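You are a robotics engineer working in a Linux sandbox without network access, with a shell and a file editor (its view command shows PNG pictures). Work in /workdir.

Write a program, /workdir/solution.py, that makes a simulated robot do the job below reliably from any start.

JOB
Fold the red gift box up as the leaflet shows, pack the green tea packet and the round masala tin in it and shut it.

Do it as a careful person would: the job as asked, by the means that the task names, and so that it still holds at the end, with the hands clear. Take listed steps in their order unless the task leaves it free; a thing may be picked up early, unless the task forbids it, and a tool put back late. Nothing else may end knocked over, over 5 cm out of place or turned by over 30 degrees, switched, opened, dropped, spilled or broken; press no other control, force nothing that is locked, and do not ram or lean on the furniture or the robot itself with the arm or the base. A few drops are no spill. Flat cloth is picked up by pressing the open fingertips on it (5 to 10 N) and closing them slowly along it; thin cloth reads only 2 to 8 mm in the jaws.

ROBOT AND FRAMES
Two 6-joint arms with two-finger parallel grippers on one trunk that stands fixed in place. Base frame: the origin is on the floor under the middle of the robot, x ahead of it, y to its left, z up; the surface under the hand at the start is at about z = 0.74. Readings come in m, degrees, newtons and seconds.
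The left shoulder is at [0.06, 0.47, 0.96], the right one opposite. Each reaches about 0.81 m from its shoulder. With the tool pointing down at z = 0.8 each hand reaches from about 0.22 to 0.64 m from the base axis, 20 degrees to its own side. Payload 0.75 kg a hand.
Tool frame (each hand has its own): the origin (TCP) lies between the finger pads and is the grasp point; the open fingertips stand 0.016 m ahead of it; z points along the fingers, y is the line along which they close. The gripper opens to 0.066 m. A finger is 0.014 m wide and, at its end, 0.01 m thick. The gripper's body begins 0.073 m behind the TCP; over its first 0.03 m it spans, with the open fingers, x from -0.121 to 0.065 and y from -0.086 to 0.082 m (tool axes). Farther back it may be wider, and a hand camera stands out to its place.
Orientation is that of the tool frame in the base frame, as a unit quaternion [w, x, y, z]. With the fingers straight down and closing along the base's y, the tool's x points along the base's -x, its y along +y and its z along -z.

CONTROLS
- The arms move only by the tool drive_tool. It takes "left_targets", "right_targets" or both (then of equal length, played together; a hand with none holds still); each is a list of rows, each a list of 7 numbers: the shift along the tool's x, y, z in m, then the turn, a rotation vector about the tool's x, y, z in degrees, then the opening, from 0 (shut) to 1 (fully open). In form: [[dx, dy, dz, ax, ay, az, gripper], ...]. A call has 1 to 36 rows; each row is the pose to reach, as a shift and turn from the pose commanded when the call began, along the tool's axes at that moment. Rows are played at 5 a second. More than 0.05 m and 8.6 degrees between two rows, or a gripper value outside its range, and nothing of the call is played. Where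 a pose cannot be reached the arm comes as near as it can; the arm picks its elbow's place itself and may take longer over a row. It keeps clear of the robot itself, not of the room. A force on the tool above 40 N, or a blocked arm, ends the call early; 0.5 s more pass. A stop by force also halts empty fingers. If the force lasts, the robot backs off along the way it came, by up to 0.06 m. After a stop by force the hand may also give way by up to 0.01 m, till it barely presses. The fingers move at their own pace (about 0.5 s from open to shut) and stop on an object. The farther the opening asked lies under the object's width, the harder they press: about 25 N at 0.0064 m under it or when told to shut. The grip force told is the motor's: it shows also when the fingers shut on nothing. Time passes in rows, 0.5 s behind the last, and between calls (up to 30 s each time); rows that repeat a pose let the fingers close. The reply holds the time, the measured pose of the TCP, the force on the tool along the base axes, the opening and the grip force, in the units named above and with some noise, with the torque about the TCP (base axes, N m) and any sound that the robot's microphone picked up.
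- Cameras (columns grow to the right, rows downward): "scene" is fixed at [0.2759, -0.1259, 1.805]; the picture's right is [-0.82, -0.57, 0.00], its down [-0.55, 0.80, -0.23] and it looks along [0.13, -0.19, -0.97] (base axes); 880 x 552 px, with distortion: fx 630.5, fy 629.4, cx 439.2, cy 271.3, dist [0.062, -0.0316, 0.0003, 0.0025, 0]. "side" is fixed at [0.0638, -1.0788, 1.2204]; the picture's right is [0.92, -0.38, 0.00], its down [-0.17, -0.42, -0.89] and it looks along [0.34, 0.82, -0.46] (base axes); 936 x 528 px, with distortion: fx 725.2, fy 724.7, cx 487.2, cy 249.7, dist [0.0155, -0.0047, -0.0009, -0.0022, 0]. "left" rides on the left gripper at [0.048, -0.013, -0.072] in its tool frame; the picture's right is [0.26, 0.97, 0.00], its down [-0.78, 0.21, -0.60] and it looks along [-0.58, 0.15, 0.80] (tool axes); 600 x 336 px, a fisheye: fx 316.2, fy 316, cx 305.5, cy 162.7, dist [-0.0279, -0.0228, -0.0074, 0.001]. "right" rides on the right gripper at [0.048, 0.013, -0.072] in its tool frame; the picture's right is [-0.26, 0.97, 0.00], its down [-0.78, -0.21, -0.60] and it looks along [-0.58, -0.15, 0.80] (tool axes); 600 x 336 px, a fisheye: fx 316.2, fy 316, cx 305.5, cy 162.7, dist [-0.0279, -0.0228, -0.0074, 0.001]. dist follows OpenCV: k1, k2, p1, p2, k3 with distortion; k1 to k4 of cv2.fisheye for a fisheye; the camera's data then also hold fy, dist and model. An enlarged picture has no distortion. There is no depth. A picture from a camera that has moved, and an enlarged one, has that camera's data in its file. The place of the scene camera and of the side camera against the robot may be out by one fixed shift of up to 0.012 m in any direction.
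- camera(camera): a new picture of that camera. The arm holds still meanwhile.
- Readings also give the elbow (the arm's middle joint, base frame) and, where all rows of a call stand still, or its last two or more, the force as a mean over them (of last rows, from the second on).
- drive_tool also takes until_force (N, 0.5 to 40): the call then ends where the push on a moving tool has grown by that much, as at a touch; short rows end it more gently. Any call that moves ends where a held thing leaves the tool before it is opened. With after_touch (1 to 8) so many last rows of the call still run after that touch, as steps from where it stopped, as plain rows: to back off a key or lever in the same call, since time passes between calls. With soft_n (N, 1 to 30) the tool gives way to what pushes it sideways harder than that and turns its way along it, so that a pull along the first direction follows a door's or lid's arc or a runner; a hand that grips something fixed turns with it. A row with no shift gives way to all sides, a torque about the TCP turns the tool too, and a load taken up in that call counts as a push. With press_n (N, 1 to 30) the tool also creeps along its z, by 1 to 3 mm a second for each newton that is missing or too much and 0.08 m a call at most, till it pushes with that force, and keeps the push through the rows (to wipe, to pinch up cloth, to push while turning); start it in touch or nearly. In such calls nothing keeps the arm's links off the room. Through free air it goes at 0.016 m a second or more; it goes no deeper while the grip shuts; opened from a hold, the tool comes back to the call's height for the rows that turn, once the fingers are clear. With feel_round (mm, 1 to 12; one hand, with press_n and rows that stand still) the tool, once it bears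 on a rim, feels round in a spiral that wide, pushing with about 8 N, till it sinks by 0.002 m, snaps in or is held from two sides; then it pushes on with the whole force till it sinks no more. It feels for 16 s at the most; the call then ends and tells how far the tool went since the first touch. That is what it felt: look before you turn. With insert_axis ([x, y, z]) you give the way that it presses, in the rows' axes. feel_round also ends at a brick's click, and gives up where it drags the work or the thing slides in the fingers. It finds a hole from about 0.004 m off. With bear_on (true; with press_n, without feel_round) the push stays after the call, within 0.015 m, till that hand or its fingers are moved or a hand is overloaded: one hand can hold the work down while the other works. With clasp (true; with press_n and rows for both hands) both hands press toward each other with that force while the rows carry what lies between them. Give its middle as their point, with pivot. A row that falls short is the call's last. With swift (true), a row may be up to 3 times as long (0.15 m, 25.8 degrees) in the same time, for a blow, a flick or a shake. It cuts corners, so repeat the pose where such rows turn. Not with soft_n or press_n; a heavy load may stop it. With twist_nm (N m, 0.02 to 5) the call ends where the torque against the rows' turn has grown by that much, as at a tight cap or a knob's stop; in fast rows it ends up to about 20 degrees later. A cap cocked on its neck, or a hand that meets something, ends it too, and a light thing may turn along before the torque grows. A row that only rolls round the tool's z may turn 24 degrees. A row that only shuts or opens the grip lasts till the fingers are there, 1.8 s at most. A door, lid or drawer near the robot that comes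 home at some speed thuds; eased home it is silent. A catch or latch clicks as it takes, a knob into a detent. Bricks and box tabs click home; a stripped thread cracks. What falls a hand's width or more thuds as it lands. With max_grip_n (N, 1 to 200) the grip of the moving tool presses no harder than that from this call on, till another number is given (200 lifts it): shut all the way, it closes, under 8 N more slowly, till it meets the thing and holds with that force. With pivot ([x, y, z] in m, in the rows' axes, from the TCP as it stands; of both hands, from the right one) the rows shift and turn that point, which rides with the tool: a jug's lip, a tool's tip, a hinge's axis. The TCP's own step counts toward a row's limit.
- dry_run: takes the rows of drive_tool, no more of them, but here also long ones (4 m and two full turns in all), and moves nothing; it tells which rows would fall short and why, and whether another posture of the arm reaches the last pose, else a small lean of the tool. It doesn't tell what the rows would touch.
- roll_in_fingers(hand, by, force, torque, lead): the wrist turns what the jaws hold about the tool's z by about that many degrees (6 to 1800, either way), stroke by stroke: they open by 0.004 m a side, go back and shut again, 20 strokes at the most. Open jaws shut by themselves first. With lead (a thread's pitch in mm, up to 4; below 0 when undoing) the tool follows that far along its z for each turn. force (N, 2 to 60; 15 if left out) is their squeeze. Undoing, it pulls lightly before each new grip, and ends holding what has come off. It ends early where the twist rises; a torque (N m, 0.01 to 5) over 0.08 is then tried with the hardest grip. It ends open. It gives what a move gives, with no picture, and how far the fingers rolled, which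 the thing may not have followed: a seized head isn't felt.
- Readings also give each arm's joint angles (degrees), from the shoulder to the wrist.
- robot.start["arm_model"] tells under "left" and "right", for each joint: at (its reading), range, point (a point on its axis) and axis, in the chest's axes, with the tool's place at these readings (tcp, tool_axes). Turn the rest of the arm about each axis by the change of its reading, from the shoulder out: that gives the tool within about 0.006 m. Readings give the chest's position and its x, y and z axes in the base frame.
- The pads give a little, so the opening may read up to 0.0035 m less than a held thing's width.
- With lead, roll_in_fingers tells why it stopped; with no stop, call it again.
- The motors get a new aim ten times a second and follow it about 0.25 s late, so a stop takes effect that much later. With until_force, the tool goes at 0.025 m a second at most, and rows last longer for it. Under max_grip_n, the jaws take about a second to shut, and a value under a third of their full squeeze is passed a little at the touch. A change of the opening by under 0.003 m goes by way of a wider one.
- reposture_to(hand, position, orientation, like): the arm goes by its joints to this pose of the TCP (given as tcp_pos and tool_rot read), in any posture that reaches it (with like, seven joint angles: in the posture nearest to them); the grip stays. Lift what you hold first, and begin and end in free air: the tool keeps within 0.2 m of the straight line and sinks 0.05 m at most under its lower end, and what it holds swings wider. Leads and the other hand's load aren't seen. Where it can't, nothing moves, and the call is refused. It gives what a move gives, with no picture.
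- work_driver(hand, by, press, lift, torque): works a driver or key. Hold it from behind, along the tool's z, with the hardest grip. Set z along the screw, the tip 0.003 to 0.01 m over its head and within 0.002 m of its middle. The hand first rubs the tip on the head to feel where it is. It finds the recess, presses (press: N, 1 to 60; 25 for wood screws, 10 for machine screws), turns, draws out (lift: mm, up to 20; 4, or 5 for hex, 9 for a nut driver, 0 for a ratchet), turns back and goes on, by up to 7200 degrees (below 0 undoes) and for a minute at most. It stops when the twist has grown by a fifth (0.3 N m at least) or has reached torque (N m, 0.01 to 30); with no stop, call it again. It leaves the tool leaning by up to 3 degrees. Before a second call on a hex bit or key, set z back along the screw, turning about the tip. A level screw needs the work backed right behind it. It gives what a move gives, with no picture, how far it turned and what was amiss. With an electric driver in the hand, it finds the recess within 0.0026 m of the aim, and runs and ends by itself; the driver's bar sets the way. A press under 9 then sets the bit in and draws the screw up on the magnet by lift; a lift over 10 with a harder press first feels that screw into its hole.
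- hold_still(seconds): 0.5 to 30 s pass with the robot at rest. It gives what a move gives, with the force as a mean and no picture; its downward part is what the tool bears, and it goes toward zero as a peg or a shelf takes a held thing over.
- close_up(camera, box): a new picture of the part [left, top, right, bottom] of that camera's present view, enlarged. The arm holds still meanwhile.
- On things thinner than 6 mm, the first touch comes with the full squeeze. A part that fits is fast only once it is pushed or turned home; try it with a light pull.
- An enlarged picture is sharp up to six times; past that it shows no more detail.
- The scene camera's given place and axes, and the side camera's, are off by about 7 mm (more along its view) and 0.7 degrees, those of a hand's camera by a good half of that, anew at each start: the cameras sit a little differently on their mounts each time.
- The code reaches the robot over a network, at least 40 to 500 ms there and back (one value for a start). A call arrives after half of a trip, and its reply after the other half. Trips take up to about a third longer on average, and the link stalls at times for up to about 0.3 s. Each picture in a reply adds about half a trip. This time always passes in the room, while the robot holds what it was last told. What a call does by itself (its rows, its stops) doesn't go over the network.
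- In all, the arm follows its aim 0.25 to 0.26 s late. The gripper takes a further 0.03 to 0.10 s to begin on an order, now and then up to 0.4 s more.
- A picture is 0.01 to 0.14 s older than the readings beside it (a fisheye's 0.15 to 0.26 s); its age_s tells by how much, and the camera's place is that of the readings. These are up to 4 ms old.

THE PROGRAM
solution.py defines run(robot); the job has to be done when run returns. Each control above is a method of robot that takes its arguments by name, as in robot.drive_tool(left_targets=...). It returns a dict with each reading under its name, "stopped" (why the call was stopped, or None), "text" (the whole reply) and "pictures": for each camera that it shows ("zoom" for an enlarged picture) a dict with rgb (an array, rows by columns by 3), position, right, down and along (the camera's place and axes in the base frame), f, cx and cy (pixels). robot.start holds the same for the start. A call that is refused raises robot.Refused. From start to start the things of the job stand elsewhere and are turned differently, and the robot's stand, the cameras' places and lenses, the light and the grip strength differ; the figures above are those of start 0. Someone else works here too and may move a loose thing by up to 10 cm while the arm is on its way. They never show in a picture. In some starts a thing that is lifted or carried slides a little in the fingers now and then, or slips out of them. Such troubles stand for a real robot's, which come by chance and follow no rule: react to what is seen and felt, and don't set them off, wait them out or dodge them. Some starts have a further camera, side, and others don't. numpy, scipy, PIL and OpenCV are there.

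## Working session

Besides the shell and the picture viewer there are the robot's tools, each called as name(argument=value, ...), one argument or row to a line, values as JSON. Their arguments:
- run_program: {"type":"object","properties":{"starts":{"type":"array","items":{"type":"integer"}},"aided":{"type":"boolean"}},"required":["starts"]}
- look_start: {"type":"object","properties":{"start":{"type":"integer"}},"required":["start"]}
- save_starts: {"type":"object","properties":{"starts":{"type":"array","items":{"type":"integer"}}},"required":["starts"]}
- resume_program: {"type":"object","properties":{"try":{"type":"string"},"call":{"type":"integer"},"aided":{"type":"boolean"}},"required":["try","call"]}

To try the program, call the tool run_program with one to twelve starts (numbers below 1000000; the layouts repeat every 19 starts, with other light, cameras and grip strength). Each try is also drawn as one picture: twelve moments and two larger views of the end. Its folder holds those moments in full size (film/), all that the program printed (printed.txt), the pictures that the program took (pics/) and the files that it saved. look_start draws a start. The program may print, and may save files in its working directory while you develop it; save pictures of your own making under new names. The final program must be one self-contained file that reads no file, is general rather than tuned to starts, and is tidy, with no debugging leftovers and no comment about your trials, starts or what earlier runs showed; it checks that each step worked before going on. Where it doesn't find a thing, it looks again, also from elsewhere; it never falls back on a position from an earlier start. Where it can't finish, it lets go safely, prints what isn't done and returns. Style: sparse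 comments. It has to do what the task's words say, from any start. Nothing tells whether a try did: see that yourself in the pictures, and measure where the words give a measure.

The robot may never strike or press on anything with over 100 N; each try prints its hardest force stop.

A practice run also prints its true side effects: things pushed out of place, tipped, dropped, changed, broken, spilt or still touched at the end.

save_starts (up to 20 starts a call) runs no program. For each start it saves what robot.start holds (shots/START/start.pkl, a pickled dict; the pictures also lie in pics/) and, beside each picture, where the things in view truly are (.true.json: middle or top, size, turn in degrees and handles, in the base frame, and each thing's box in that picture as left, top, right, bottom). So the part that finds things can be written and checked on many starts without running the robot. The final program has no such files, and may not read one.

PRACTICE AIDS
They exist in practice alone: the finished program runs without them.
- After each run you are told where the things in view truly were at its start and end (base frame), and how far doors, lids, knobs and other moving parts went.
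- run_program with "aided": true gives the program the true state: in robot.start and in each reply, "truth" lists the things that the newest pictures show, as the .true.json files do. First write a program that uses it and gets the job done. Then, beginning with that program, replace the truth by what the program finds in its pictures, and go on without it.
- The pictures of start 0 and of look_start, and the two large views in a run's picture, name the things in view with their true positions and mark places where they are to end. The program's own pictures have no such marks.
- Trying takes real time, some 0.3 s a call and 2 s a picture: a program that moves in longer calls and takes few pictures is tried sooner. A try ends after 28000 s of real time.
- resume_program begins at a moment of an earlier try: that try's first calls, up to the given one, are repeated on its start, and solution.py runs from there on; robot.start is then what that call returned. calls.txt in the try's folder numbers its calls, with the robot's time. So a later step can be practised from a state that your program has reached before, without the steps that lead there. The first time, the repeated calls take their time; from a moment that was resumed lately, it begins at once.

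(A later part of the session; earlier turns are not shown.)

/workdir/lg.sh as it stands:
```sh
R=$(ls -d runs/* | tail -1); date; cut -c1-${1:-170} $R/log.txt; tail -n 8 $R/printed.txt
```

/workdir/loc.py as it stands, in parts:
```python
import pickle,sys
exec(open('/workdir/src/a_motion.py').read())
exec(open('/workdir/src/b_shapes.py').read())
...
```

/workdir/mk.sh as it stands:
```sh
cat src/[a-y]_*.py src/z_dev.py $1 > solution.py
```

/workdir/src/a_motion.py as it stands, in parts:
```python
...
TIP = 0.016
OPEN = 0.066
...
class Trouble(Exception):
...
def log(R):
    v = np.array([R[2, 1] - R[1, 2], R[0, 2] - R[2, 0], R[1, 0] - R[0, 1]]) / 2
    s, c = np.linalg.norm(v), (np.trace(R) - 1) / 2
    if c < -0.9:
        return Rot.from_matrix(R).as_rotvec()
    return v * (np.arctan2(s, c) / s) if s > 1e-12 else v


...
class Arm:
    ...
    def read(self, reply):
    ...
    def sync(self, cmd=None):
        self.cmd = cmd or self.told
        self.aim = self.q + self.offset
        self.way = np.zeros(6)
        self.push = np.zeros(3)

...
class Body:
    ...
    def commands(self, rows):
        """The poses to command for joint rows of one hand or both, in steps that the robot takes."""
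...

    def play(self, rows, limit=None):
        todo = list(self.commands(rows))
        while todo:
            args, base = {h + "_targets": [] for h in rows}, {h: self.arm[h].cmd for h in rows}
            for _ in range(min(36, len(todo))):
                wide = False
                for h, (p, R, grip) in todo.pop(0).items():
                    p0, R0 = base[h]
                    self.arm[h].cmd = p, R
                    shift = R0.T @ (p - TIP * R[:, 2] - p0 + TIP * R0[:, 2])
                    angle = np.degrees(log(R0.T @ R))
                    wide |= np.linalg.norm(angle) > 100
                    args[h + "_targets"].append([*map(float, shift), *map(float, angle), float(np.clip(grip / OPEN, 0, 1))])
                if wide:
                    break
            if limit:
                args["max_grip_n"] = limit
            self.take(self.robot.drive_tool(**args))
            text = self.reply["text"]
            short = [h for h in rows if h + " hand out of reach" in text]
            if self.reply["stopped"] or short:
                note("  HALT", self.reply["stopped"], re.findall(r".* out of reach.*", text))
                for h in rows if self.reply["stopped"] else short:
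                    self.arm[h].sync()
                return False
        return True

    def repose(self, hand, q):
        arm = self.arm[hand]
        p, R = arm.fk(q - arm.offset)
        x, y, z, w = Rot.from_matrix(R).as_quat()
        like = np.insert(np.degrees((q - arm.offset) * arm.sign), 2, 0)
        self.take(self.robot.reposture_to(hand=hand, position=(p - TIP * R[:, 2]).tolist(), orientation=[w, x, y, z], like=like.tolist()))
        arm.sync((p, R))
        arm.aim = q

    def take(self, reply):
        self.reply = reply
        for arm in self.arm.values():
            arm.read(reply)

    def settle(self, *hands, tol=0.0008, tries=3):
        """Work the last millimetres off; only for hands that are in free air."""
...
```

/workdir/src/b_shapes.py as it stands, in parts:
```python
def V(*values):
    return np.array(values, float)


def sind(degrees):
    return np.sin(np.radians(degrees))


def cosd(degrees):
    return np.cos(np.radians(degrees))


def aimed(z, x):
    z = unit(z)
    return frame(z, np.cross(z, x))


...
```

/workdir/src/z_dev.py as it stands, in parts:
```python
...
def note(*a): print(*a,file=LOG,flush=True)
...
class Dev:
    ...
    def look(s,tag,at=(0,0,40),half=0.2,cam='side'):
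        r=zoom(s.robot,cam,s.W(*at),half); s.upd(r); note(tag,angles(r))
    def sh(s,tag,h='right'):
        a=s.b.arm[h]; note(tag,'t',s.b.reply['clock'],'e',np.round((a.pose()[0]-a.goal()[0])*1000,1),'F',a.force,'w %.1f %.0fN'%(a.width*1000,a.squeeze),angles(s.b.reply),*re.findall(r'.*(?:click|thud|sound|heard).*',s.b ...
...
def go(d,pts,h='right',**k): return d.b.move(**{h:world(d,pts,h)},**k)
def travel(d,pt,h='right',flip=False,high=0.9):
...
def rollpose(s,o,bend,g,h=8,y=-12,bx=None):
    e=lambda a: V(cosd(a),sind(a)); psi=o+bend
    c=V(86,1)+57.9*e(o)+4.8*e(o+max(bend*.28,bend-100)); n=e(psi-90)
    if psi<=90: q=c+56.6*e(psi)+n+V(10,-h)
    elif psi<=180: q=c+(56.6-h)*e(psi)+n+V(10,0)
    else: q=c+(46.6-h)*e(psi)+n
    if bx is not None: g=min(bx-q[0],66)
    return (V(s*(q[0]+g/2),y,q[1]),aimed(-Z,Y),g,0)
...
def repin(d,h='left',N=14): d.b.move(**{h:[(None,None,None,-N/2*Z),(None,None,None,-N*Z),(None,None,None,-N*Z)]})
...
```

resume_program(
  try="046_start16",
  call=279,
  aided=true,
)

```text
start 16: the program ran to its end; ended at 546 s after 41 calls; force stops 0; side effects: tea mailer right dust is still touched; tea mailer right roll is still touched; tea mailer right inner is still touched; picture: runs/047_start16/film.png
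truly, at the start (base frame, m): red gift box middle [0.384, -0.132, 0.747], turned -90.0 degrees; green tea packet middle [0.448, 0.246, 0.754], turned 20.0 degrees; red gift box inside top [0.388, -0.132, 0.748], turned -90.0 degrees; round masala tin middle [0.346, 0.259, 0.754], turned 31.0 degrees; red gift box front wall middle [0.299, -0.132, 0.747], turned to 0.0 degrees (shut 90.0, open 0.0); red gift box right front ear middle [0.301, -0.24, 0.747], turned to -0.0 degrees (shut 90.0, open 0.0); red gift box left front ear middle [0.301, -0.024, 0.747], turned to -0.0 degrees (shut 90.0, open 0.0); red gift box left inner wall middle [0.384, 0.045, 0.747], turned to -0.0 degrees (shut 90.0, open 0.0); red gift box right outer wall middle [0.384, -0.247, 0.747], turned to 0.0 degrees (shut 90.0, open 0.0); red gift box left outer wall middle [0.384, -0.017, 0.747], turned to 0.0 degrees (shut 90.0, open 0.0); grey work board middle [0.457, -0.132, 0.743], turned -90.0 degrees; red gift box back wall middle [0.469, -0.132, 0.747], turned to -0.0 degrees (shut 90.0, open 0.0); red gift box left wall top middle [0.384, 0.014, 0.747], turned to -0.0 degrees (shut 90.0, open 0.0); red gift box right wall top middle [0.384, -0.278, 0.747], turned to -0.0 degrees (shut 90.0, open 0.0); red gift box right back ear middle [0.467, -0.24, 0.747], turned to 0.0 degrees (shut 90.0, open 0.0); red gift box left back ear middle [0.467, -0.024, 0.747], turned to 0.0 degrees (shut 90.0, open 0.0)
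truly, at the end (base frame, m): red gift box middle [0.393, -0.143, 0.747], turned 84.0 degrees; green tea packet middle [0.448, 0.246, 0.754], turned 19.0 degrees; red gift box inside top [0.389, -0.143, 0.748], turned 84.0 degrees; round masala tin middle [0.346, 0.259, 0.754], turned 31.0 degrees; red gift box right wall top middle [0.402, -0.06, 0.805], turned to 96.8 degrees (shut 90.0, open 0.0); red gift box left inner wall middle [0.382, -0.239, 0.808], turned to 76.7 degrees (shut 90.0, open 0.0); red gift box right outer wall middle [0.402, -0.058, 0.776], turned to 89.6 degrees (shut 90.0, open 0.0); red gift box right inner wall middle [0.402, -0.063, 0.776], turned to 83.6 degrees (shut 90.0, open 0.0); red gift box right front ear middle [0.434, -0.064, 0.775], turned to 89.5 degrees (shut 90.0, open 0.0); red gift box right back ear middle [0.368, -0.057, 0.776], turned to 89.5 degrees (shut 90.0, open 0.0); red gift box left wall top middle [0.379, -0.265, 0.795], turned to 29.3 degrees (shut 90.0, open 0.0); red gift box left front ear middle [0.416, -0.231, 0.775], turned to 88.2 degrees (shut 90.0, open 0.0); red gift box left outer wall middle [0.381, -0.247, 0.77], turned to 51.5 degrees (shut 90.0, open 0.0); red gift box left back ear middle [0.35, -0.225, 0.776], turned to 83.9 degrees (shut 90.0, open 0.0); red gift box left lid wing middle [0.317, -0.235, 0.861], turned to 0.7 degrees (shut 90.0, open 0.0); red gift box right lid wing middle [0.339, -0.038, 0.861], turned to -0.5 degrees (shut 90.0, open 0.0)
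truly, parts that move: red gift box front wall turns from 90 (shut) to 0 (open) degrees: 0 at the start, 0 to 87.5 on the way, 87.5 at the end; red gift box right front ear turns from 90 (shut) to 0 (open) degrees: -0 at the start, -0 to 89.5 on the way, 89.5 at the end; red gift box left front ear turns from 90 (shut) to 0 (open) degrees: -0 at the start, -7.3 to 150.7 on the way, 88.2 at the end; red gift box left inner wall turns from 90 (shut) to 0 (open) degrees: -0 at the start, -0 to 139.7 on the way, 76.7 at the end; red gift box right outer wall turns from 90 (shut) to 0 (open) degrees: 0 at the start, 0 to 89.6 on the way, 89.6 at the end; red gift box left outer wall turns from 90 (shut) to 0 (open) degrees: 0 at the start, -2.1 to 90.4 on the way, 51.5 at the end; red gift box back wall turns from 90 (shut) to 0 (open) degrees: -0 at the start, -0 to 85 on the way, 85 at the end; red gift box left wall top turns from 90 (shut) to 0 (open) degrees: -0 at the start, -0.4 to 56.7 on the way, 29.3 at the end
```

```bash
cd /workdir && sh lg.sh 200 | sed 's/ rbe=[0-9]*//; s/ rfe=[0-9]*//; s/ row=[0-9]*//; s/ riw=[0-9]*//; s/ rwt=[0-9]*//'
```

```text
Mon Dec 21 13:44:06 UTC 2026
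0 fw=88 lbe=79 lfe=88 box [0.392, -0.145, 0.747] yaw 83.0 tilt 0
at edge bw=85 fw=88 liw=18 box [0.392, -0.145, 0.747] yaw 83.0 tilt 0
48 52 t 506.3 e [ 0.3 -4.  -1.8] F [-5.9 -4.2  1.3] w 50.4 0N fw=88 lfe=88 liw=51 low=38 lwt=13 box [0.393, -0.144, 0.747] yaw 84.0 tilt 0
86 68 t 509.2 e [ 0.4 -1.8 -0.3] F [-5.  -3.6  1.7] w 50.4 0N lbe=88 lfe=88 liw=66 low=79 lwt=13 box [0.393, -0.144, 0.747] yaw 84.0 tilt 0
rest t 515.0 e [ 1.3 -2.1 -1.1] F [1.3 0.1 3.6] w 50.4 0N bw=85 fw=87 liw=52 low=27 lwt=5 box [0.393, -0.144, 0.747] yaw 84.0 tilt 0
 bw=85 fw=87 liw=52 low=27 lwt=5 box [0.393, -0.144, 0.747] yaw 84.0 tilt 0
(135, 54) t 517.2 e [-0.7 -4.2 -1.5] F [-6.9 -4.2  3.3] w 50.3 0N fw=87 lbe=80 lfe=88 liw=81 low=29 lwt=11 box [0.394, -0.144, 0.747] yaw 84.0 tilt 0
(120, 62) t 518.5 e [ 0.2 -4.1 -1.9] F [-4.3 -3.6  2.9] w 50.4 0N lbe=82 lfe=88 liw=87 low=43 lwt=11 box [0.394, -0.143, 0.747] yaw 84.0 tilt 0
(105, 67) t 519.8 e [ 0.4 -3.  -0.9] F [-5.9 -4.6  2.3] w 50.4 0N lbe=85 lfe=88 liw=86 low=59 lwt=10 box [0.394, -0.143, 0.747] yaw 84.0 tilt 0
(94, 69) t 520.9 e [ 0.3 -3.3 -0.8] F [-5.6 -4.2  2.1] w 50.2 0N lbe=86 lfe=88 liw=84 low=68 lwt=10 box [0.394, -0.143, 0.747] yaw 84.0 tilt 0
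(90, 68) t 521.8 e [ 0.1 -2.9 -0. ] F [-5.1 -4.   1.7] w 50.2 0N lbe=87 lfe=88 liw=85 low=72 lwt=10 box [0.394, -0.143, 0.747] yaw 84.0 tilt 0
(86, 65) t 522.8 e [ 0.5 -1.5 -0.2] F [-4.8 -4.5  2.8] w 50.2 0N lbe=88 lfe=88 liw=92 low=77 lwt=10 box [0.394, -0.143, 0.747] yaw 84.0 tilt 0
(84, 61) t 523.7 e [ 0.6 -1.2  1.2] F [-5.7 -5.   3.6] w 50.4 0N lbe=88 lfe=88 liw=104 low=79 lwt=11 box [0.394, -0.143, 0.747] yaw 84.0 tilt 0
(84, 60, None, 7) t 524.7 e [1.  0.7 1. ] F [-0.2 -0.3 10.2] w 50.4 0N lbe=90 lfe=89 liw=108 low=81 lwt=11 box [0.394, -0.143, 0.747] yaw 84.0 tilt 0
(84, 60, None, 14) t 525.5 e [1.1 1.1 0.7] F [ 0.5 -0.9 17.1] w 50.4 0N lbe=90 lfe=89 liw=109 low=82 lwt=11 box [0.394, -0.143, 0.747] yaw 84.0 tilt 0
(84, 60, None, 14) t 526.4 e [1.1 1.3 0.5] F [-0.6  1.1 16.4] w 50.4 0N lbe=90 lfe=89 liw=109 low=82 lwt=11 box [0.394, -0.143, 0.747] yaw 84.0 tilt 0
(82, 60) t 527.3 e [ 0.6 -1.   0.9] F [-4.2 -3.6  3.9] w 50.4 0N lbe=88 lfe=89 liw=110 low=81 lwt=10 box [0.394, -0.143, 0.747] yaw 84.0 tilt 0
(75, 59) t 528.5 e [ 1.7 -1.9  0.2] F [-4.8 -4.   3.2] w 50.4 0N lbe=89 lfe=89 liw=113 low=85 lwt=9 box [0.394, -0.143, 0.747] yaw 84.0 tilt 0
(62, 55) t 529.8 e [ 1.4 -2.3  0.4] F [-4.6 -4.2  1.8] w 50.4 0N lbe=90 lfe=90 liw=110 low=90 lwt=8 box [0.394, -0.143, 0.747] yaw 84.0 tilt 0
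(52, 45, 98) t 531.1 e [ 1.8 -1.8 -0. ] F [-4.7 -4.8  1.9] w 46.2 0N fw=87 lbe=89 lfe=89 liw=116 low=89 lwt=8 box [0.394, -0.143, 0.747] yaw 84.0 tilt 0
(52, 35, 89) t 532.1 e [ 1.3 -1.8  0.1] F [-4.8 -3.5  2.7] w 37.6 0N fw=87 lbe=89 lfe=89 liw=127 low=88 lwt=8 box [0.394, -0.143, 0.747] yaw 84.0 tilt 0
(60, 28, 88) t 533.2 e [ 1.5 -0.4  0.1] F [1.5 1.1 3.4] w 27.7 0N fw=87 lbe=90 lfe=90 liw=140 low=90 lwt=9 box [0.394, -0.143, 0.747] yaw 84.0 tilt 0
(72, 27, 87) t 534.6 e [-0.   1.5  0. ] F [ 5.4  7.5 -0.4] w 15.5 2N fw=87 lbe=90 lfe=90 liw=136 low=90 lwt=27 box [0.393, -0.143, 0.747] yaw 84.0 tilt 0
shut t 537.0 e [-1.4  0.7 -3.6] F [ 5.8  6.8 -5.3] w 5.8 10N fw=87 lbe=90 lfe=90 liw=126 low=90 lwt=53 box [0.393, -0.143, 0.747] yaw 84.0 tilt 0
down 5 t 538.0 e [-1.3  0.4 -2.6] F [0.2 2.1 6.5] w 5.6 11N fw=88 lbe=90 lfe=90 liw=126 low=90 lwt=54 box [0.393, -0.143, 0.747] yaw 84.0 tilt 0
down 10 t 539.1 e [-1.1  0.3 -2.7] F [ 1.5  3.  12.5] w 5.6 11N fw=88 lbe=90 lfe=90 liw=125 low=90 lwt=55 box [0.392, -0.143, 0.747] yaw 84.0 tilt 0
down 15 t 540.2 e [-1.1  0.3 -2.9] F [-1.4  1.1 15.3] w 5.6 11N fw=88 lbe=90 lfe=90 liw=124 low=90 lwt=55 box [0.392, -0.143, 0.747] yaw 84.0 tilt 0
down 20 t 541.3 e [-1.3  0.3 -4. ] F [-0.4  3.2 17.6] w 5.9 12N fw=88 lbe=90 lfe=90 liw=124 low=90 lwt=56 box [0.392, -0.143, 0.747] yaw 84.0 tilt 0
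down 25 t 542.4 e [-1.5  0.2 -5.6] F [ 1.8  4.4 17.9] w 5.9 11N fw=88 lbe=90 lfe=90 liw=124 low=90 lwt=56 box [0.392, -0.143, 0.747] yaw 84.0 tilt 0
down 30 t 543.5 e [-2.   0.1 -7.9] F [ 4.   5.3 18. ] w 6.0 12N fw=88 lbe=90 lfe=90 liw=123 low=90 lwt=57 box [0.392, -0.143, 0.747] yaw 84.0 tilt 0
end lbe=84 lfe=88 liw=77 low=52 lwt=29 box [0.393, -0.143, 0.747] yaw 84.0 tilt 0
```

```bash
cd /workdir && cat > e36.py <<'E'
def run(robot):
    d=Dev(robot,('right',)); b=d.b; a=d.r; s=-1
    d.look('0',(0,0,40),.3)
    e0=17
    P=lambda o,bend,g=0,**k: rollpose(s,o,bend,g,h=12,**k)
    p,R,g,_=P(0,e0); p[2]=3
    def T(x,z,lean,N=0):
        w=V(-s*sind(lean),0,-cosd(lean)); return (V(s*x,-12,z),aimed(w,Y),0,N*w)
    C=lambda x,z,lean=35: T(x+10*cosd(lean),z-10*sind(lean),lean)
    travel(d,(p+V(s*10,0,40),R,g,0),high=.8); go(d,[(p+V(s*10,0,8),R,g,0)]); b.settle('right'); go(d,[(p+V(s*8,0,0),R,g,0),(p,R,g,0)],step=.003); d.look('at edge',(0,0,40),.3)
    go(d,[(p+V(-3*s,0,0),R,g,0),P(5,30),P(10,34),P(20,38),P(32,40),P(48,42)],step=.006); d.sh('48 42')
    go(d,[P(62,42),P(75,42)],step=.008); d.sh('75 42')
    b.take(robot.hold_still(seconds=2))
    go(d,[P(60,38),P(40,34),C(175,70,15),C(165,30),C(150,18)],step=.015); d.sh('rest'); d.look('',(0,0,40),.3)
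    for w in (C(132,20),C(128,25),C(121,35),C(111,43),C(99,48),C(87,50),C(86,58),C(85,66),C(82,71),C(79,69),T(86.5,62.5,35,6),T(84.5,61.5,20,10),T(83,60,0,14),T(83,60,0,14),T(82,63,0),T(72,66,0),T(58,69,0)):
        go(d,[w],step=.006); d.sh(str(w[0].round()))
    F=lambda x,z,bx=None,N=0: (V(s*(x+(50 if bx is None else bx-x)/2),-12,z),R,50 if bx is None else bx-x,N)
    for w in ((56,69,100),(50,58,98),(48,45,94),(52,35,89),(60,26,88),(72,22,87)):
        go(d,[F(*w)],step=.006); d.sh(str(w))
    Q=lambda z,g,N=0: (V(s*(83.6-max(g-7,0)/2),-12,z),R,g,N)
    go(d,[Q(22,12),Q(22,7)]+[Q(22,0)]*5,limit=15); d.sh('shut')
    for N in (5,10,15,20,25,30):
        if 'click' in b.reply['text']: break
        go(d,[Q(21,0,N)]*2,step=.002); d.sh('down %d'%N)
    go(d,[Q(22,0,0)]+[(V(s*83.6,-12,22),R,g,0) for g in (12,24,24)]+[(V(s*83.6,-12,80),R,24,0)],limit=200); d.look('end',(0,0,40),.3)
E
sh mk.sh e36.py
```

```text
(no output)
```

resume_program(
  try="046_start16",
  call=279,
  aided=true,
)

```text
start 16: the program ran to its end; ended at 580 s after 48 calls; force stops 11, the hardest at 48 N; side effects: tea mailer right dust is still touched; tea mailer left roll is still touched; tea mailer left inner is still touched; picture: runs/048_start16/film.png
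truly, at the start (base frame, m): red gift box middle [0.384, -0.132, 0.747], turned -90.0 degrees; green tea packet middle [0.448, 0.246, 0.754], turned 20.0 degrees; red gift box inside top [0.388, -0.132, 0.748], turned -90.0 degrees; round masala tin middle [0.346, 0.259, 0.754], turned 31.0 degrees; red gift box front wall middle [0.299, -0.132, 0.747], turned to 0.0 degrees (shut 90.0, open 0.0); red gift box right front ear middle [0.301, -0.24, 0.747], turned to -0.0 degrees (shut 90.0, open 0.0); red gift box left front ear middle [0.301, -0.024, 0.747], turned to -0.0 degrees (shut 90.0, open 0.0); red gift box left inner wall middle [0.384, 0.045, 0.747], turned to -0.0 degrees (shut 90.0, open 0.0); red gift box right outer wall middle [0.384, -0.247, 0.747], turned to 0.0 degrees (shut 90.0, open 0.0); red gift box left outer wall middle [0.384, -0.017, 0.747], turned to 0.0 degrees (shut 90.0, open 0.0); grey work board middle [0.457, -0.132, 0.743], turned -90.0 degrees; red gift box back wall middle [0.469, -0.132, 0.747], turned to -0.0 degrees (shut 90.0, open 0.0); red gift box left wall top middle [0.384, 0.014, 0.747], turned to -0.0 degrees (shut 90.0, open 0.0); red gift box right wall top middle [0.384, -0.278, 0.747], turned to -0.0 degrees (shut 90.0, open 0.0); red gift box right back ear middle [0.467, -0.24, 0.747], turned to 0.0 degrees (shut 90.0, open 0.0); red gift box left back ear middle [0.467, -0.024, 0.747], turned to 0.0 degrees (shut 90.0, open 0.0)
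truly, at the end (base frame, m): red gift box middle [0.405, -0.123, 0.747], turned 90.0 degrees; green tea packet middle [0.448, 0.246, 0.754], turned 19.0 degrees; red gift box inside top [0.401, -0.123, 0.748], turned 90.0 degrees; round masala tin middle [0.346, 0.259, 0.754], turned 31.0 degrees; red gift box left wall top middle [0.406, -0.224, 0.803], turned to 89.6 degrees (shut 90.0, open 0.0); red gift box right wall top middle [0.405, -0.039, 0.805], turned to 95.8 degrees (shut 90.0, open 0.0); red gift box left inner wall middle [0.406, -0.193, 0.805], turned to 15.4 degrees (shut 90.0, open 0.0); red gift box right inner wall middle [0.405, -0.042, 0.776], turned to 83.4 degrees (shut 90.0, open 0.0); red gift box right outer wall middle [0.405, -0.037, 0.776], turned to 89.5 degrees (shut 90.0, open 0.0); red gift box left outer wall middle [0.406, -0.217, 0.775], turned to 72.7 degrees (shut 90.0, open 0.0); red gift box left front ear middle [0.439, -0.207, 0.776], turned to 88.2 degrees (shut 90.0, open 0.0); red gift box right front ear middle [0.438, -0.039, 0.776], turned to 89.5 degrees (shut 90.0, open 0.0); red gift box right back ear middle [0.372, -0.039, 0.776], turned to 89.5 degrees (shut 90.0, open 0.0); red gift box left back ear middle [0.373, -0.208, 0.776], turned to 87.5 degrees (shut 90.0, open 0.0); red gift box left lid wing middle [0.341, -0.222, 0.861], turned to 0.6 degrees (shut 90.0, open 0.0); red gift box front wall middle [0.463, -0.123, 0.776], turned to 86.9 degrees (shut 90.0, open 0.0)
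truly, parts that move: red gift box front wall turns from 90 (shut) to 0 (open) degrees: 0 at the start, 0 to 87.5 on the way, 86.9 at the end; red gift box right front ear turns from 90 (shut) to 0 (open) degrees: -0 at the start, -0 to 89.5 on the way, 89.5 at the end; red gift box left front ear turns from 90 (shut) to 0 (open) degrees: -0 at the start, -0 to 110.5 on the way, 88.2 at the end; red gift box left inner wall turns from 90 (shut) to 0 (open) degrees: -0 at the start, -0 to 52.9 on the way, 15.4 at the end; red gift box right outer wall turns from 90 (shut) to 0 (open) degrees: 0 at the start, 0 to 89.6 on the way, 89.5 at the end; red gift box left outer wall turns from 90 (shut) to 0 (open) degrees: 0 at the start, 0 to 91.2 on the way, 72.7 at the end; red gift box back wall turns from 90 (shut) to 0 (open) degrees: -0 at the start, -0 to 84.7 on the way, 84.7 at the end; red gift box left wall top turns from 90 (shut) to 0 (open) degrees: -0 at the start, -0.4 to 93.8 on the way, 89.6 at the end
```

```bash
cd /workdir && sh lg.sh 200 | sed 's/ rbe=[0-9]*//; s/ rfe=[0-9]*//; s/ row=[0-9]*//; s/ riw=[0-9]*//; s/ rwt=[0-9]*//'
```

```text
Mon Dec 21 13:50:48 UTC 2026
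0 fw=88 lbe=79 lfe=88 box [0.392, -0.145, 0.747] yaw 83.0 tilt 0
at edge bw=85 fw=88 liw=18 box [0.392, -0.145, 0.747] yaw 83.0 tilt 0
48 42 t 506.9 e [-0.2 -2.4 -0.4] F [-5.2 -4.   0.4] w 0.0 23N lbe=79 lfe=88 liw=47 low=35 lwt=13 box [0.392, -0.144, 0.747] yaw 83.0 tilt 0
75 42 t 509.0 e [ 0.2 -2.9 -0.8] F [-6.3 -4.3  1. ] w 0.0 22N lbe=85 lfe=88 liw=53 low=59 lwt=13 box [0.393, -0.144, 0.747] yaw 84.0 tilt 0
rest t 515.1 e [-0.8 -0.5 -0.8] F [-4.7  0.1  3.5] w 0.0 23N fw=87 lbe=80 lfe=88 liw=28 low=30 box [0.393, -0.144, 0.747] yaw 84.0 tilt 0
 fw=87 lbe=80 lfe=88 liw=28 low=30 box [0.393, -0.144, 0.747] yaw 84.0 tilt 0
[-140.  -12.   14.] t 517.0 e [-0.1 -1.7 -1.8] F [-4.8 -1.8  2.4] w 0.0 23N fw=87 lbe=80 lfe=88 liw=28 low=36 box [0.393, -0.144, 0.747] yaw 84.0 tilt 0
[-136.  -12.   19.] t 518.2 e [-0.2 -0.8 -0.3] F [-1.  -1.6 -5.3] w 0.0 23N fw=87 lbe=81 lfe=88 liw=28 low=42 box [0.393, -0.144, 0.747] yaw 84.0 tilt 0
[-129.  -12.   29.] t 519.5 e [-0.3 -1.  -0.6] F [-0.4 -1.4 -4.3] w 0.0 23N fw=87 lbe=83 lfe=88 liw=28 low=49 box [0.393, -0.144, 0.747] yaw 84.0 tilt 0
[-119.  -12.   37.] t 520.8 e [-0.9 -1.6 -0.9] F [-1.  -0.6 -5.4] w 0.0 23N fw=87 lbe=84 lfe=88 liw=29 low=56 lwt=2 box [0.393, -0.144, 0.747] yaw 84.0 tilt 0
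[-107.  -12.   42.] t 522.1 e [ 0.2 -2.7 -1.5] F [-1.5 -1.8 -4.8] w 0.0 23N lbe=87 lfe=88 liw=28 low=70 box [0.393, -0.144, 0.747] yaw 84.0 tilt 0
[-95. -12.  44.] t 523.4 e [ 0.8 -3.  -1.2] F [-4.9 -2.9  3.3] w 0.0 23N lbe=89 lfe=89 liw=28 low=85 box [0.393, -0.144, 0.747] yaw 84.0 tilt 0
[-94. -12.  52.] t 524.5 e [ 0.2 -2.1 -1.6] F [-0.4 -1.3 -4.7] w 0.0 22N lbe=89 lfe=89 liw=28 low=87 box [0.393, -0.144, 0.747] yaw 84.0 tilt 0
[-93. -12.  60.] t 525.6 e [-0.1 -2.  -1. ] F [-0.8 -2.4 -5.1] w 0.0 23N lbe=89 lfe=89 liw=28 low=88 box [0.393, -0.144, 0.747] yaw 84.0 tilt 0
[-90. -12.  65.] t 526.5 e [ 0.  -2.  -1.3] F [-1.2 -1.9 -3.5] w 0.0 23N lbe=89 lfe=90 liw=28 low=89 box [0.393, -0.144, 0.747] yaw 84.0 tilt 0
[-87. -12.  63.] t 527.4 e [ 1.2 -2.4  0.5] F [-5.2 -3.7  5.4] w 0.0 23N lbe=90 lfe=90 liw=33 low=90 lwt=6 box [0.394, -0.143, 0.747] yaw 84.0 tilt 0
[-86. -12.  62.] t 528.3 e [ 1.6 -0.7  0.3] F [-3.1 -6.7  8.9] w 0.0 23N lbe=96 lfe=102 liw=39 low=91 lwt=15 box [0.394, -0.143, 0.747] yaw 84.0 tilt 0
[-84. -12.  62.] t 529.6 e [ 2.1 -0.9  1.3] F [-2.8 -7.5  9.9] w 0.0 23N lbe=100 lfe=110 liw=36 low=91 lwt=38 box [0.394, -0.143, 0.747] yaw 84.0 tilt 0
[-83. -12.  60.] t 531.1 e [ 2.4 -0.6  1.1] F [-4.1 -3.3 17.2] w 0.0 22N lbe=96 lfe=102 liw=24 low=91 lwt=87 box [0.394, -0.143, 0.747] yaw 84.0 tilt 0
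[-83. -12.  60.] t 532.0 e [ 2.5 -0.5  1.1] F [-3.1 -3.3 16.5] w 0.0 23N lbe=95 lfe=102 liw=24 low=91 lwt=88 box [0.394, -0.143, 0.747] yaw 84.0 tilt 0
[-82. -12.  63.] t 532.9 e [ 1.9 -1.6  0.9] F [ 1.3 -0.9 -1.9] w 0.0 23N lbe=90 lfe=90 liw=26 low=90 lwt=59 box [0.394, -0.143, 0.747] yaw 84.0 tilt 0
[-72. -12.  66.] t 534.0 e [ 0.7 -3.4 -0.5] F [-5.2 -4.7  0.5] w 0.0 23N lbe=90 lfe=90 liw=28 low=90 lwt=55 box [0.394, -0.143, 0.747] yaw 84.0 tilt 0
[-58. -12.  69.] t 535.4 e [ 0.8 -2.8 -0.8] F [-5.6 -4.1  1.1] w 0.0 23N fw=87 lbe=89 lfe=89 liw=30 low=88 lwt=54 box [0.394, -0.143, 0.747] yaw 84.0 tilt 0
(56, 69, 100) t 536.9 e [1.5 0.2 0.5] F [ 6.1  4.4 -2.8] w 44.1 0N lbe=87 lfe=88 liw=36 low=72 lwt=64 box [0.394, -0.143, 0.747] yaw 84.0 tilt 0
(50, 58, 98) t 538.5 e [2.6 0.2 2.2] F [-4.6 -4.3  5.9] w 48.5 1N lbe=88 lfe=88 liw=34 low=75 lwt=73 box [0.394, -0.143, 0.747] yaw 84.0 tilt 0
(48, 45, 94) t 540.3 e [ 3.5  9.9 16.2] F [-7.8 -4.1 22.4] w 45.9 0N fw=87 lbe=107 lfe=89 liw=14 low=89 lwt=85 box [0.394, -0.143, 0.747] yaw 84.0 tilt 0
  HALT stopped in row 2 (right hand): the force on the tool passed its limit at 46 N (the readings are from after the stop); the commanded pose is now the measured one []
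(52, 35, 89) t 541.6 e [0. 0. 0.] F [-3.  -2.   5.5] w 41.1 0N fw=87 lbe=90 lfe=97 liw=22 low=90 lwt=77 box [0.394, -0.143, 0.747] yaw 84.0 tilt 0
  HALT stopped in row 7 (right hand): the force on the tool passed its limit at 44 N (the readings are from after the stop); the commanded pose is now the measured one []
(60, 26, 88) t 544.0 e [0. 0. 0.] F [-0.5 -0.5  4. ] w 28.8 0N lbe=90 lfe=90 liw=22 low=90 lwt=78 box [0.398, -0.137, 0.747] yaw 88.0 tilt 0
  HALT stopped in row 8 (right hand): the force on the tool passed its limit at 48 N (the readings are from after the stop); the commanded pose is now the measured one []
(72, 22, 87) t 546.5 e [0. 0. 0.] F [0.6 0.9 2.1] w 22.7 0N lbe=89 lfe=89 liw=22 low=87 lwt=84 box [0.401, -0.131, 0.747] yaw 88.0 tilt 0
  HALT stopped in row 4 (right hand): the force on the tool passed its limit at 41 N (the readings are from after the stop); the commanded pose is now the measured one []
shut t 548.0 e [0. 0. 0.] F [-1.  -3.   3.6] w 8.2 0N lbe=89 lfe=89 liw=22 low=88 lwt=80 box [0.402, -0.126, 0.747] yaw 88.0 tilt 0
  HALT stopped in row 26 (right hand): the force on the tool passed its limit at 40 N (the readings are from after the stop); the commanded pose is now the measured one []
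down 5 t 553.8 e [0. 0. 0.] F [-1.7 -0.8  2.3] w 0.3 0N lbe=92 lfe=89 liw=11 low=81 lwt=91 box [0.403, -0.125, 0.747] yaw 89.0 tilt 0
  HALT stopped in row 22 (right hand): the force on the tool passed its limit at 40 N (the readings are from after the stop); the commanded pose is now the measured one []
down 10 t 558.9 e [0. 0. 0.] F [-2.4 -0.9  3.1] w 0.3 0N fw=87 lbe=88 lfe=88 liw=9 low=80 lwt=93 box [0.404, -0.124, 0.752] yaw 90.0 tilt 3
  HALT stopped in row 22 (right hand): the force on the tool passed its limit at 40 N (the readings are from after the stop); the commanded pose is now the measured one []
down 15 t 563.9 e [0. 0. 0.] F [-2.1 -1.5  3. ] w 0.3 0N fw=87 lbe=88 lfe=88 liw=9 low=77 lwt=94 box [0.405, -0.124, 0.749] yaw 90.0 tilt 1
  HALT stopped in row 22 (right hand): the force on the tool passed its limit at 41 N (the readings are from after the stop); the commanded pose is now the measured one []
down 20 t 568.8 e [0. 0. 0.] F [-0.8 -1.3  3.9] w 0.3 1N fw=87 lbe=88 lfe=88 liw=10 low=77 lwt=93 box [0.405, -0.124, 0.752] yaw 90.0 tilt 3
  HALT stopped in row 20 (right hand): the force on the tool passed its limit at 41 N (the readings are from after the stop); the commanded pose is now the measured one []
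down 25 t 573.5 e [0. 0. 0.] F [-2.3 -1.6  5.3] w 0.3 0N fw=87 lbe=88 lfe=88 liw=10 low=76 lwt=93 box [0.405, -0.124, 0.752] yaw 90.0 tilt 3
  HALT stopped in row 20 (right hand): the force on the tool passed its limit at 41 N (the readings are from after the stop); the commanded pose is now the measured one []
down 30 t 578.1 e [0. 0. 0.] F [-2.1 -1.3  3.7] w 0.3 0N fw=87 lbe=88 lfe=88 liw=11 low=75 lwt=92 box [0.405, -0.124, 0.752] yaw 90.0 tilt 4
  HALT stopped in row 3 (right hand): the force on the tool passed its limit at 40 N (the readings are from after the stop); the commanded pose is now the measured one []
end fw=87 lbe=88 lfe=88 liw=15 low=73 lwt=90 box [0.405, -0.123, 0.747] yaw 90.0 tilt 0
```

```bash
cd /workdir; awk '$2>530 && $2<536' runs/048_start16/calls.txt | tr '\n' ';'
cat > e37.py <<'E'
def run(robot):
    d=Dev(robot,('right',)); b=d.b; a=d.r; s=-1
    d.look('0',(0,0,40),.3)
    def I(x,z,lean,g,N=0):
        w=V(-s*sind(lean),0,-cosd(lean)); return (V(s*(x+g/2*cosd(lean)),-12,z-g/2*sind(lean)),aimed(w,Y),g,N)
    O=lambda x,z,lean,ox=88.5: I(x,z,lean,(ox-x)/cosd(lean))
    go(d,[I(85,66,0,0),I(100,90,10,0),I(112,100,28,66)],step=.012); d.sh('rest')
    for w in (I(110,80,28,66),I(102,68,28,66),I(82,69,28,66),I(62,67,28,66),O(62,66,28,102),O(58,65,28,93),O(52,63,28),O(48,50,14),O(52,35,0),O(60,26,0,88),O(72,22,0,87)):
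        if not go(d,[w],step=.006): return
        d.sh(str(w[0].round()))
    R=aimed(-Z,Y)
    Q=lambda z,g,N=0: (V(s*(83.6-max(g-7,0)/2),-12,z),R,g,N)
    go(d,[Q(22,12),Q(22,7)]+[Q(22,0)]*5,limit=15); d.sh('shut')
    for N in (5,10,15,20,25,30):
        if 'click' in b.reply['text']: break
        go(d,[Q(21,0,N)]*2,step=.002); d.sh('down %d'%N)
    go(d,[Q(22,0,0)]+[(V(s*83.6,-12,22),R,g,0) for g in (12,24,24)]+[(V(s*83.6,-12,80),R,24,0)],limit=200); d.look('end',(0,0,40),.3)
E
sh mk.sh e37.py
```

```text
308 531.1 s drive_tool;309 532.0 s drive_tool;310 532.9 s drive_tool;311 534.0 s drive_tool;312 535.4 s drive_tool;
```

resume_program(
  try="048_start16",
  call=310,
  aided=true,
)

```text
start 16: the program ran to its end; ended at 552 s after 15 calls; force stops 0; side effects: tea mailer right dust is still touched; tea mailer right roll is still touched; tea mailer left side is still touched; tea mailer left inner is still touched; picture: runs/049_start16/film.png
truly, at the start (base frame, m): red gift box middle [0.384, -0.132, 0.747], turned -90.0 degrees; green tea packet middle [0.448, 0.246, 0.754], turned 20.0 degrees; red gift box inside top [0.388, -0.132, 0.748], turned -90.0 degrees; round masala tin middle [0.346, 0.259, 0.754], turned 31.0 degrees; red gift box front wall middle [0.299, -0.132, 0.747], turned to 0.0 degrees (shut 90.0, open 0.0); red gift box right front ear middle [0.301, -0.24, 0.747], turned to -0.0 degrees (shut 90.0, open 0.0); red gift box left front ear middle [0.301, -0.024, 0.747], turned to -0.0 degrees (shut 90.0, open 0.0); red gift box left inner wall middle [0.384, 0.045, 0.747], turned to -0.0 degrees (shut 90.0, open 0.0); red gift box right outer wall middle [0.384, -0.247, 0.747], turned to 0.0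 degrees (shut 90.0, open 0.0); red gift box left outer wall middle [0.384, -0.017, 0.747], turned to 0.0 degrees (shut 90.0, open 0.0); grey work board middle [0.457, -0.132, 0.743], turned -90.0 degrees; red gift box back wall middle [0.469, -0.132, 0.747], turned to -0.0 degrees (shut 90.0, open 0.0); red gift box left wall top middle [0.384, 0.014, 0.747], turned to -0.0 degrees (shut 90.0, open 0.0); red gift box right wall top middle [0.384, -0.278, 0.747], turned to -0.0 degrees (shut 90.0, open 0.0); red gift box right back ear middle [0.467, -0.24, 0.747], turned to 0.0 degrees (shut 90.0, open 0.0); red gift box left back ear middle [0.467, -0.024, 0.747], turned to 0.0 degrees (shut 90.0, open 0.0)
truly, at the end (base frame, m): red gift box middle [0.395, -0.141, 0.747], turned 85.0 degrees; green tea packet middle [0.448, 0.246, 0.754], turned 19.0 degrees; red gift box inside top [0.391, -0.141, 0.748], turned 85.0 degrees; round masala tin middle [0.346, 0.259, 0.754], turned 31.0 degrees; red gift box right wall top middle [0.402, -0.058, 0.805], turned to 96.3 degrees (shut 90.0, open 0.0); red gift box left inner wall middle [0.389, -0.212, 0.779], turned to 74.3 degrees (shut 90.0, open 0.0); red gift box left outer wall middle [0.388, -0.227, 0.776], turned to 88.7 degrees (shut 90.0, open 0.0); red gift box left wall top middle [0.388, -0.225, 0.805], turned to 83.9 degrees (shut 90.0, open 0.0); red gift box left front ear middle [0.421, -0.227, 0.776], turned to 89.4 degrees (shut 90.0, open 0.0); red gift box right inner wall middle [0.402, -0.06, 0.776], turned to 83.2 degrees (shut 90.0, open 0.0); red gift box right outer wall middle [0.403, -0.055, 0.776], turned to 89.5 degrees (shut 90.0, open 0.0); red gift box left back ear middle [0.355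, -0.222, 0.776], turned to 89.3 degrees (shut 90.0, open 0.0); red gift box right front ear middle [0.435, -0.061, 0.776], turned to 89.5 degrees (shut 90.0, open 0.0); red gift box right back ear middle [0.369, -0.055, 0.776], turned to 89.5 degrees (shut 90.0, open 0.0); red gift box right lid wing middle [0.339, -0.037, 0.861], turned to 0.7 degrees (shut 90.0, open 0.0); red gift box front wall middle [0.453, -0.146, 0.776], turned to 87.3 degrees (shut 90.0, open 0.0)
truly, parts that move: red gift box front wall turns from 90 (shut) to 0 (open) degrees: 0 at the start, 0 to 87.5 on the way, 87.3 at the end; red gift box right front ear turns from 90 (shut) to 0 (open) degrees: -0 at the start, -0 to 89.5 on the way, 89.5 at the end; red gift box left front ear turns from 90 (shut) to 0 (open) degrees: -0 at the start, -0 to 109.9 on the way, 89.4 at the end; red gift box left inner wall turns from 90 (shut) to 0 (open) degrees: -0 at the start, -0 to 74.6 on the way, 74.3 at the end; red gift box right outer wall turns from 90 (shut) to 0 (open) degrees: 0 at the start, 0 to 89.6 on the way, 89.5 at the end; red gift box left outer wall turns from 90 (shut) to 0 (open) degrees: 0 at the start, 0 to 91.1 on the way, 88.7 at the end; red gift box back wall turns from 90 (shut) to 0 (open) degrees: -0 at the start, -0 to 84.7 on the way, 84.7 at the end; red gift box left wall top turns from 90 (shut) to 0 (open) degrees: -0 at the start, -0.4 to 96.8 on the way, 83.9 at the end
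```

```bash
cd /workdir && sh lg.sh 200 | sed 's/ rbe=[0-9]*//; s/ rfe=[0-9]*//; s/ row=[0-9]*//; s/ riw=[0-9]*//; s/ rwt=[0-9]*//'
```

```text
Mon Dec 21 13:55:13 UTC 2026
0 lbe=89 lfe=90 liw=30 low=89 lwt=65 box [0.394, -0.143, 0.747] yaw 84.0 tilt 0
rest t 536.7 e [ 1.2 -1.2  1.6] F [ 5.7  1.5 -2.5] w 66.0 0N fw=87 lfe=88 liw=29 low=51 lwt=45 box [0.394, -0.143, 0.747] yaw 84.0 tilt 0
[-139.  -12.   65.] t 538.2 e [-0.3  0.1 -0.1] F [ 0.6 -0.6  2.9] w 66.0 0N lbe=84 lfe=88 liw=29 low=51 lwt=45 box [0.394, -0.143, 0.747] yaw 84.0 tilt 0
[-131.  -12.   53.] t 539.5 e [-0.5 -0.3 -0.5] F [-5.9 -1.7  2.8] w 66.1 0N lbe=83 lfe=88 liw=36 low=48 lwt=61 box [0.394, -0.143, 0.747] yaw 84.0 tilt 0
[-111.  -12.   54.] t 541.0 e [-0.1 -0.9 -0.7] F [-5.3 -2.6  2. ] w 66.0 0N lbe=86 lfe=88 liw=35 low=64 lwt=61 box [0.394, -0.143, 0.747] yaw 84.0 tilt 0
[-91. -12.  52.] t 542.5 e [ 0.8 -0.4 -0.8] F [-5.6 -2.2  0.9] w 66.0 0N lbe=88 lfe=88 liw=35 low=80 lwt=60 box [0.394, -0.143, 0.747] yaw 84.0 tilt 0
[-82. -12.  55.] t 543.6 e [ 0.6 -0.4 -1.4] F [-4.5 -2.4  0. ] w 44.9 0N lbe=88 lfe=88 liw=37 low=76 lwt=63 box [0.394, -0.143, 0.747] yaw 84.0 tilt 0
[-76. -12.  56.] t 545.3 e [ 0.6 -1.2 -0.6] F [-5.7 -4.1  2.3] w 40.0 0N lbe=88 lfe=89 liw=37 low=80 lwt=61 box [0.394, -0.143, 0.747] yaw 84.0 tilt 0
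[-70. -12.  53.] t 546.7 e [ 1.5 -1.   0. ] F [-4.6 -2.8  2.3] w 41.0 0N lbe=89 lfe=89 liw=35 low=87 lwt=59 box [0.394, -0.143, 0.747] yaw 84.0 tilt 0
[-68. -12.  45.] t 548.1 e [ 1.2 -0.4  0.4] F [-5.6 -3.5  2.1] w 41.0 0N fw=87 lbe=90 lfe=90 liw=40 low=90 lwt=71 box [0.394, -0.143, 0.747] yaw 84.0 tilt 0
[-70. -12.  35.] t 549.4 e [0.5 0.2 1.3] F [-4.  -4.3  1.7] w 34.9 0N fw=87 lbe=89 lfe=89 liw=46 low=89 lwt=85 box [0.394, -0.143, 0.747] yaw 84.0 tilt 0
[-74. -12.  26.] t 550.6 e [1.9 0.4 2.1] F [-0.1  1.5  3.4] w 30.9 0N fw=87 lbe=90 lfe=90 liw=50 low=90 lwt=97 box [0.395, -0.142, 0.747] yaw 85.0 tilt 0
  HALT stopped in row 2 (right hand): the held thing left the tool; the commanded pose is now the measured one []
```

```bash
cd /workdir; python3 - <<'E'
s=open('src/a_motion.py').read()
a=s.index("    def play(self, rows, limit=None):"); b=s.index("    def repose(")
new='''    def send(self, todo, limit):
        """Plays as many commands as fit in one call, and tells how many."""
        args, base = {h + "_targets": [] for h in todo[0]}, {h: self.arm[h].cmd for h in todo[0]}
        for n, row in enumerate(todo[:36], 1):
            for h, (p, R, grip) in row.items():
                p0, R0 = base[h]
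                self.arm[h].cmd = p, R
                shift = R0.T @ (p - TIP * R[:, 2] - p0 + TIP * R0[:, 2])
                args[h + "_targets"].append([*map(float, shift), *map(float, np.degrees(log(R0.T @ R))), float(np.clip(grip / OPEN, 0, 1))])
            if max(np.linalg.norm(targets[-1][3:6]) for targets in args.values()) > 100:
                break
        self.take(self.robot.drive_tool(**args, **({"max_grip_n": limit} if limit else {})))
        return n

    def play(self, rows, limit=None):
        todo = list(self.commands(rows))
        self.heard, self.slipped = "", False
        while todo:
            others = {h: (*arm.cmd, arm.grip) for h, arm in self.arm.items() if h not in rows}
            n, stop = self.send(todo, limit), self.reply["stopped"]
            self.heard += "".join(re.findall(r"heard:.*", self.reply["text"]))
            short = [h for h in rows if h + " hand out of reach" in self.reply["text"]]
            if stop:
                note("  STOP", stop[:90])
                for arm in self.arm.values():
                    arm.cmd = arm.told
                if others:
                    self.send([others], None)
            if stop and "left the tool" in stop:
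                n, self.slipped = int(re.search(r"row (\\d+)", stop).group(1)), True
                todo = todo[min(n, len(todo) - 1):]
                continue
            if stop or short:
                note("  HALT", short)
                for h in rows:
                    self.arm[h].sync()
                raise Trouble("a hand was stopped" if stop else "a hand fell short of its aim")
            todo = todo[n:]

'''
open('src/a_motion.py','w').write(s[:a]+new+s[b:])
E
tail -3 runs/049_start16/calls.txt
cat > e38.py <<'E'
def run(robot):
    d=Dev(robot,('right',)); b=d.b; a=d.r; s=-1
    repin(d,N=16)
    d.look('0',(0,0,40),.3)
    R=aimed(-Z,Y)
    Q=lambda z,g,N=0: (V(s*(83.6-max(g-7,0)/2),-12,z),R,g,N)
    go(d,[Q(22,14),Q(22,10),Q(22,7)]+[Q(22,0)]*5,limit=15); d.sh('shut')
    for N in (5,10,15,20,25,30):
        if 'click' in b.heard: break
        go(d,[Q(21,0,N)]*2,step=.002); d.sh('down %d'%N)
    go(d,[Q(22,0,0)]+[(V(s*83.6,-12,22),R,g,0) for g in (12,24,24)]+[(V(s*83.6,-12,80),R,24,0)],limit=200); d.look('end',(0,0,40),.3)
E
sh mk.sh e38.py
```

```text
323 549.4 s drive_tool
324 550.6 s drive_tool
325 552.1 s drive_tool
```

resume_program(
  try="049_start16",
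  call=325,
  aided=true,
)

```text
start 16: the program ran to its end; ended at 566 s after 13 calls; force stops 0; side effects: tea mailer right dust is still touched; tea mailer right roll is still touched; tea mailer right inner is still touched; picture: runs/050_start16/film.png
truly, at the start (base frame, m): red gift box middle [0.384, -0.132, 0.747], turned -90.0 degrees; green tea packet middle [0.448, 0.246, 0.754], turned 20.0 degrees; red gift box inside top [0.388, -0.132, 0.748], turned -90.0 degrees; round masala tin middle [0.346, 0.259, 0.754], turned 31.0 degrees; red gift box front wall middle [0.299, -0.132, 0.747], turned to 0.0 degrees (shut 90.0, open 0.0); red gift box right front ear middle [0.301, -0.24, 0.747], turned to -0.0 degrees (shut 90.0, open 0.0); red gift box left front ear middle [0.301, -0.024, 0.747], turned to -0.0 degrees (shut 90.0, open 0.0); red gift box left inner wall middle [0.384, 0.045, 0.747], turned to -0.0 degrees (shut 90.0, open 0.0); red gift box right outer wall middle [0.384, -0.247, 0.747], turned to 0.0 degrees (shut 90.0, open 0.0); red gift box left outer wall middle [0.384, -0.017, 0.747], turned to 0.0 degrees (shut 90.0, open 0.0); grey work board middle [0.457, -0.132, 0.743], turned -90.0 degrees; red gift box back wall middle [0.469, -0.132, 0.747], turned to -0.0 degrees (shut 90.0, open 0.0); red gift box left wall top middle [0.384, 0.014, 0.747], turned to -0.0 degrees (shut 90.0, open 0.0); red gift box right wall top middle [0.384, -0.278, 0.747], turned to -0.0 degrees (shut 90.0, open 0.0); red gift box right back ear middle [0.467, -0.24, 0.747], turned to 0.0 degrees (shut 90.0, open 0.0); red gift box left back ear middle [0.467, -0.024, 0.747], turned to 0.0 degrees (shut 90.0, open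 0.0)
truly, at the end (base frame, m): red gift box middle [0.395, -0.141, 0.747], turned 85.0 degrees; green tea packet middle [0.448, 0.246, 0.754], turned 19.0 degrees; red gift box inside top [0.391, -0.141, 0.748], turned 85.0 degrees; round masala tin middle [0.346, 0.259, 0.754], turned 31.0 degrees; red gift box right wall top middle [0.402, -0.057, 0.805], turned to 96.7 degrees (shut 90.0, open 0.0); red gift box left inner wall middle [0.388, -0.236, 0.809], turned to 46.2 degrees (shut 90.0, open 0.0); red gift box right inner wall middle [0.402, -0.06, 0.776], turned to 82.5 degrees (shut 90.0, open 0.0); red gift box right outer wall middle [0.402, -0.055, 0.776], turned to 89.5 degrees (shut 90.0, open 0.0); red gift box right front ear middle [0.435, -0.06, 0.776], turned to 89.5 degrees (shut 90.0, open 0.0); red gift box right back ear middle [0.369, -0.055, 0.776], turned to 89.5 degrees (shut 90.0, open 0.0); red gift box left wall top middle [0.385, -0.262, 0.795], turned to 56.3 degrees (shut 90.0, open 0.0); red gift box left front ear middle [0.421, -0.228, 0.776], turned to 88.2 degrees (shut 90.0, open 0.0); red gift box left outer wall middle [0.387, -0.245, 0.77], turned to 51.2 degrees (shut 90.0, open 0.0); red gift box left back ear middle [0.355, -0.224, 0.776], turned to 83.7 degrees (shut 90.0, open 0.0); red gift box left lid wing middle [0.322, -0.234, 0.861], turned to 0.7 degrees (shut 90.0, open 0.0); red gift box right lid wing middle [0.338, -0.037, 0.861], turned to 0.0 degrees (shut 90.0, open 0.0)
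truly, parts that move: red gift box front wall turns from 90 (shut) to 0 (open) degrees: 0 at the start, 0 to 87.3 on the way, 87.3 at the end; red gift box right front ear turns from 90 (shut) to 0 (open) degrees: -0 at the start, -0 to 89.5 on the way, 89.5 at the end; red gift box left front ear turns from 90 (shut) to 0 (open) degrees: -0 at the start, -0 to 90 on the way, 88.2 at the end; red gift box left inner wall turns from 90 (shut) to 0 (open) degrees: -0 at the start, -0 to 79.2 on the way, 46.2 at the end; red gift box right outer wall turns from 90 (shut) to 0 (open) degrees: 0 at the start, 0 to 89.6 on the way, 89.5 at the end; red gift box left outer wall turns from 90 (shut) to 0 (open) degrees: 0 at the start, 0 to 90.4 on the way, 51.2 at the end; red gift box back wall turns from 90 (shut) to 0 (open) degrees: -0 at the start, -0 to -0 on the way, -0 at the end; red gift box left wall top turns from 90 (shut) to 0 (open) degrees: -0 at the start, -0 to 98.3 on the way, 56.3 at the end
```

```bash
cd /workdir && sh lg.sh 200 | sed 's/ rbe=[0-9]*//; s/ rfe=[0-9]*//; s/ row=[0-9]*//; s/ riw=[0-9]*//; s/ rwt=[0-9]*//'; tail -2 runs/050*/calls.txt; cp runs/050*/pics/$(ls runs/050*/pics | grep png | tail -1) v/a.png
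```

```text
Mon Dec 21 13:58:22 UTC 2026
0 fw=87 lbe=90 lfe=90 liw=65 low=90 lwt=98 box [0.395, -0.141, 0.747] yaw 85.0 tilt 0
shut t 557.2 e [1.5 3.5 3.9] F [ 4.6  4.  -1.3] w 13.4 13N fw=87 lbe=90 lfe=90 liw=78 low=90 lwt=89 box [0.395, -0.141, 0.747] yaw 85.0 tilt 0
down 5 t 558.3 e [1.7 3.3 4.9] F [ 1.8  1.5 14.8] w 13.3 13N fw=87 lbe=90 lfe=90 liw=79 low=90 lwt=88 box [0.395, -0.141, 0.747] yaw 85.0 tilt 0
down 10 t 559.4 e [1.8 3.2 4.9] F [-1.2 -0.6 18.2] w 13.3 13N fw=87 lbe=90 lfe=90 liw=79 low=90 lwt=88 box [0.395, -0.141, 0.747] yaw 85.0 tilt 0
down 15 t 560.5 e [1.9 3.2 4.9] F [ 0.7  1.6 22.5] w 13.3 14N fw=87 lbe=90 lfe=90 liw=79 low=90 lwt=88 box [0.395, -0.141, 0.747] yaw 85.0 tilt 0
down 20 t 561.6 e [1.9 3.1 4.8] F [ 1.2  2.4 26.4] w 13.3 13N fw=87 lbe=90 lfe=90 liw=79 low=90 lwt=88 box [0.395, -0.141, 0.747] yaw 85.0 tilt 0
down 25 t 562.7 e [1.8 3.  4.5] F [-1.5 -0.7 25.1] w 13.5 13N fw=87 lbe=90 lfe=90 liw=78 low=90 lwt=89 box [0.395, -0.141, 0.747] yaw 85.0 tilt 0
down 30 t 563.8 e [2.  3.3 3.9] F [ 2.1  3.5 30. ] w 13.3 15N fw=87 lbe=90 lfe=90 liw=78 low=90 lwt=89 box [0.395, -0.141, 0.747] yaw 85.0 tilt 0
end lbe=84 lfe=88 liw=46 low=51 lwt=56 box [0.395, -0.141, 0.747] yaw 85.0 tilt 0
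337 565.9 s drive_tool
338 566.1 s close_up
```

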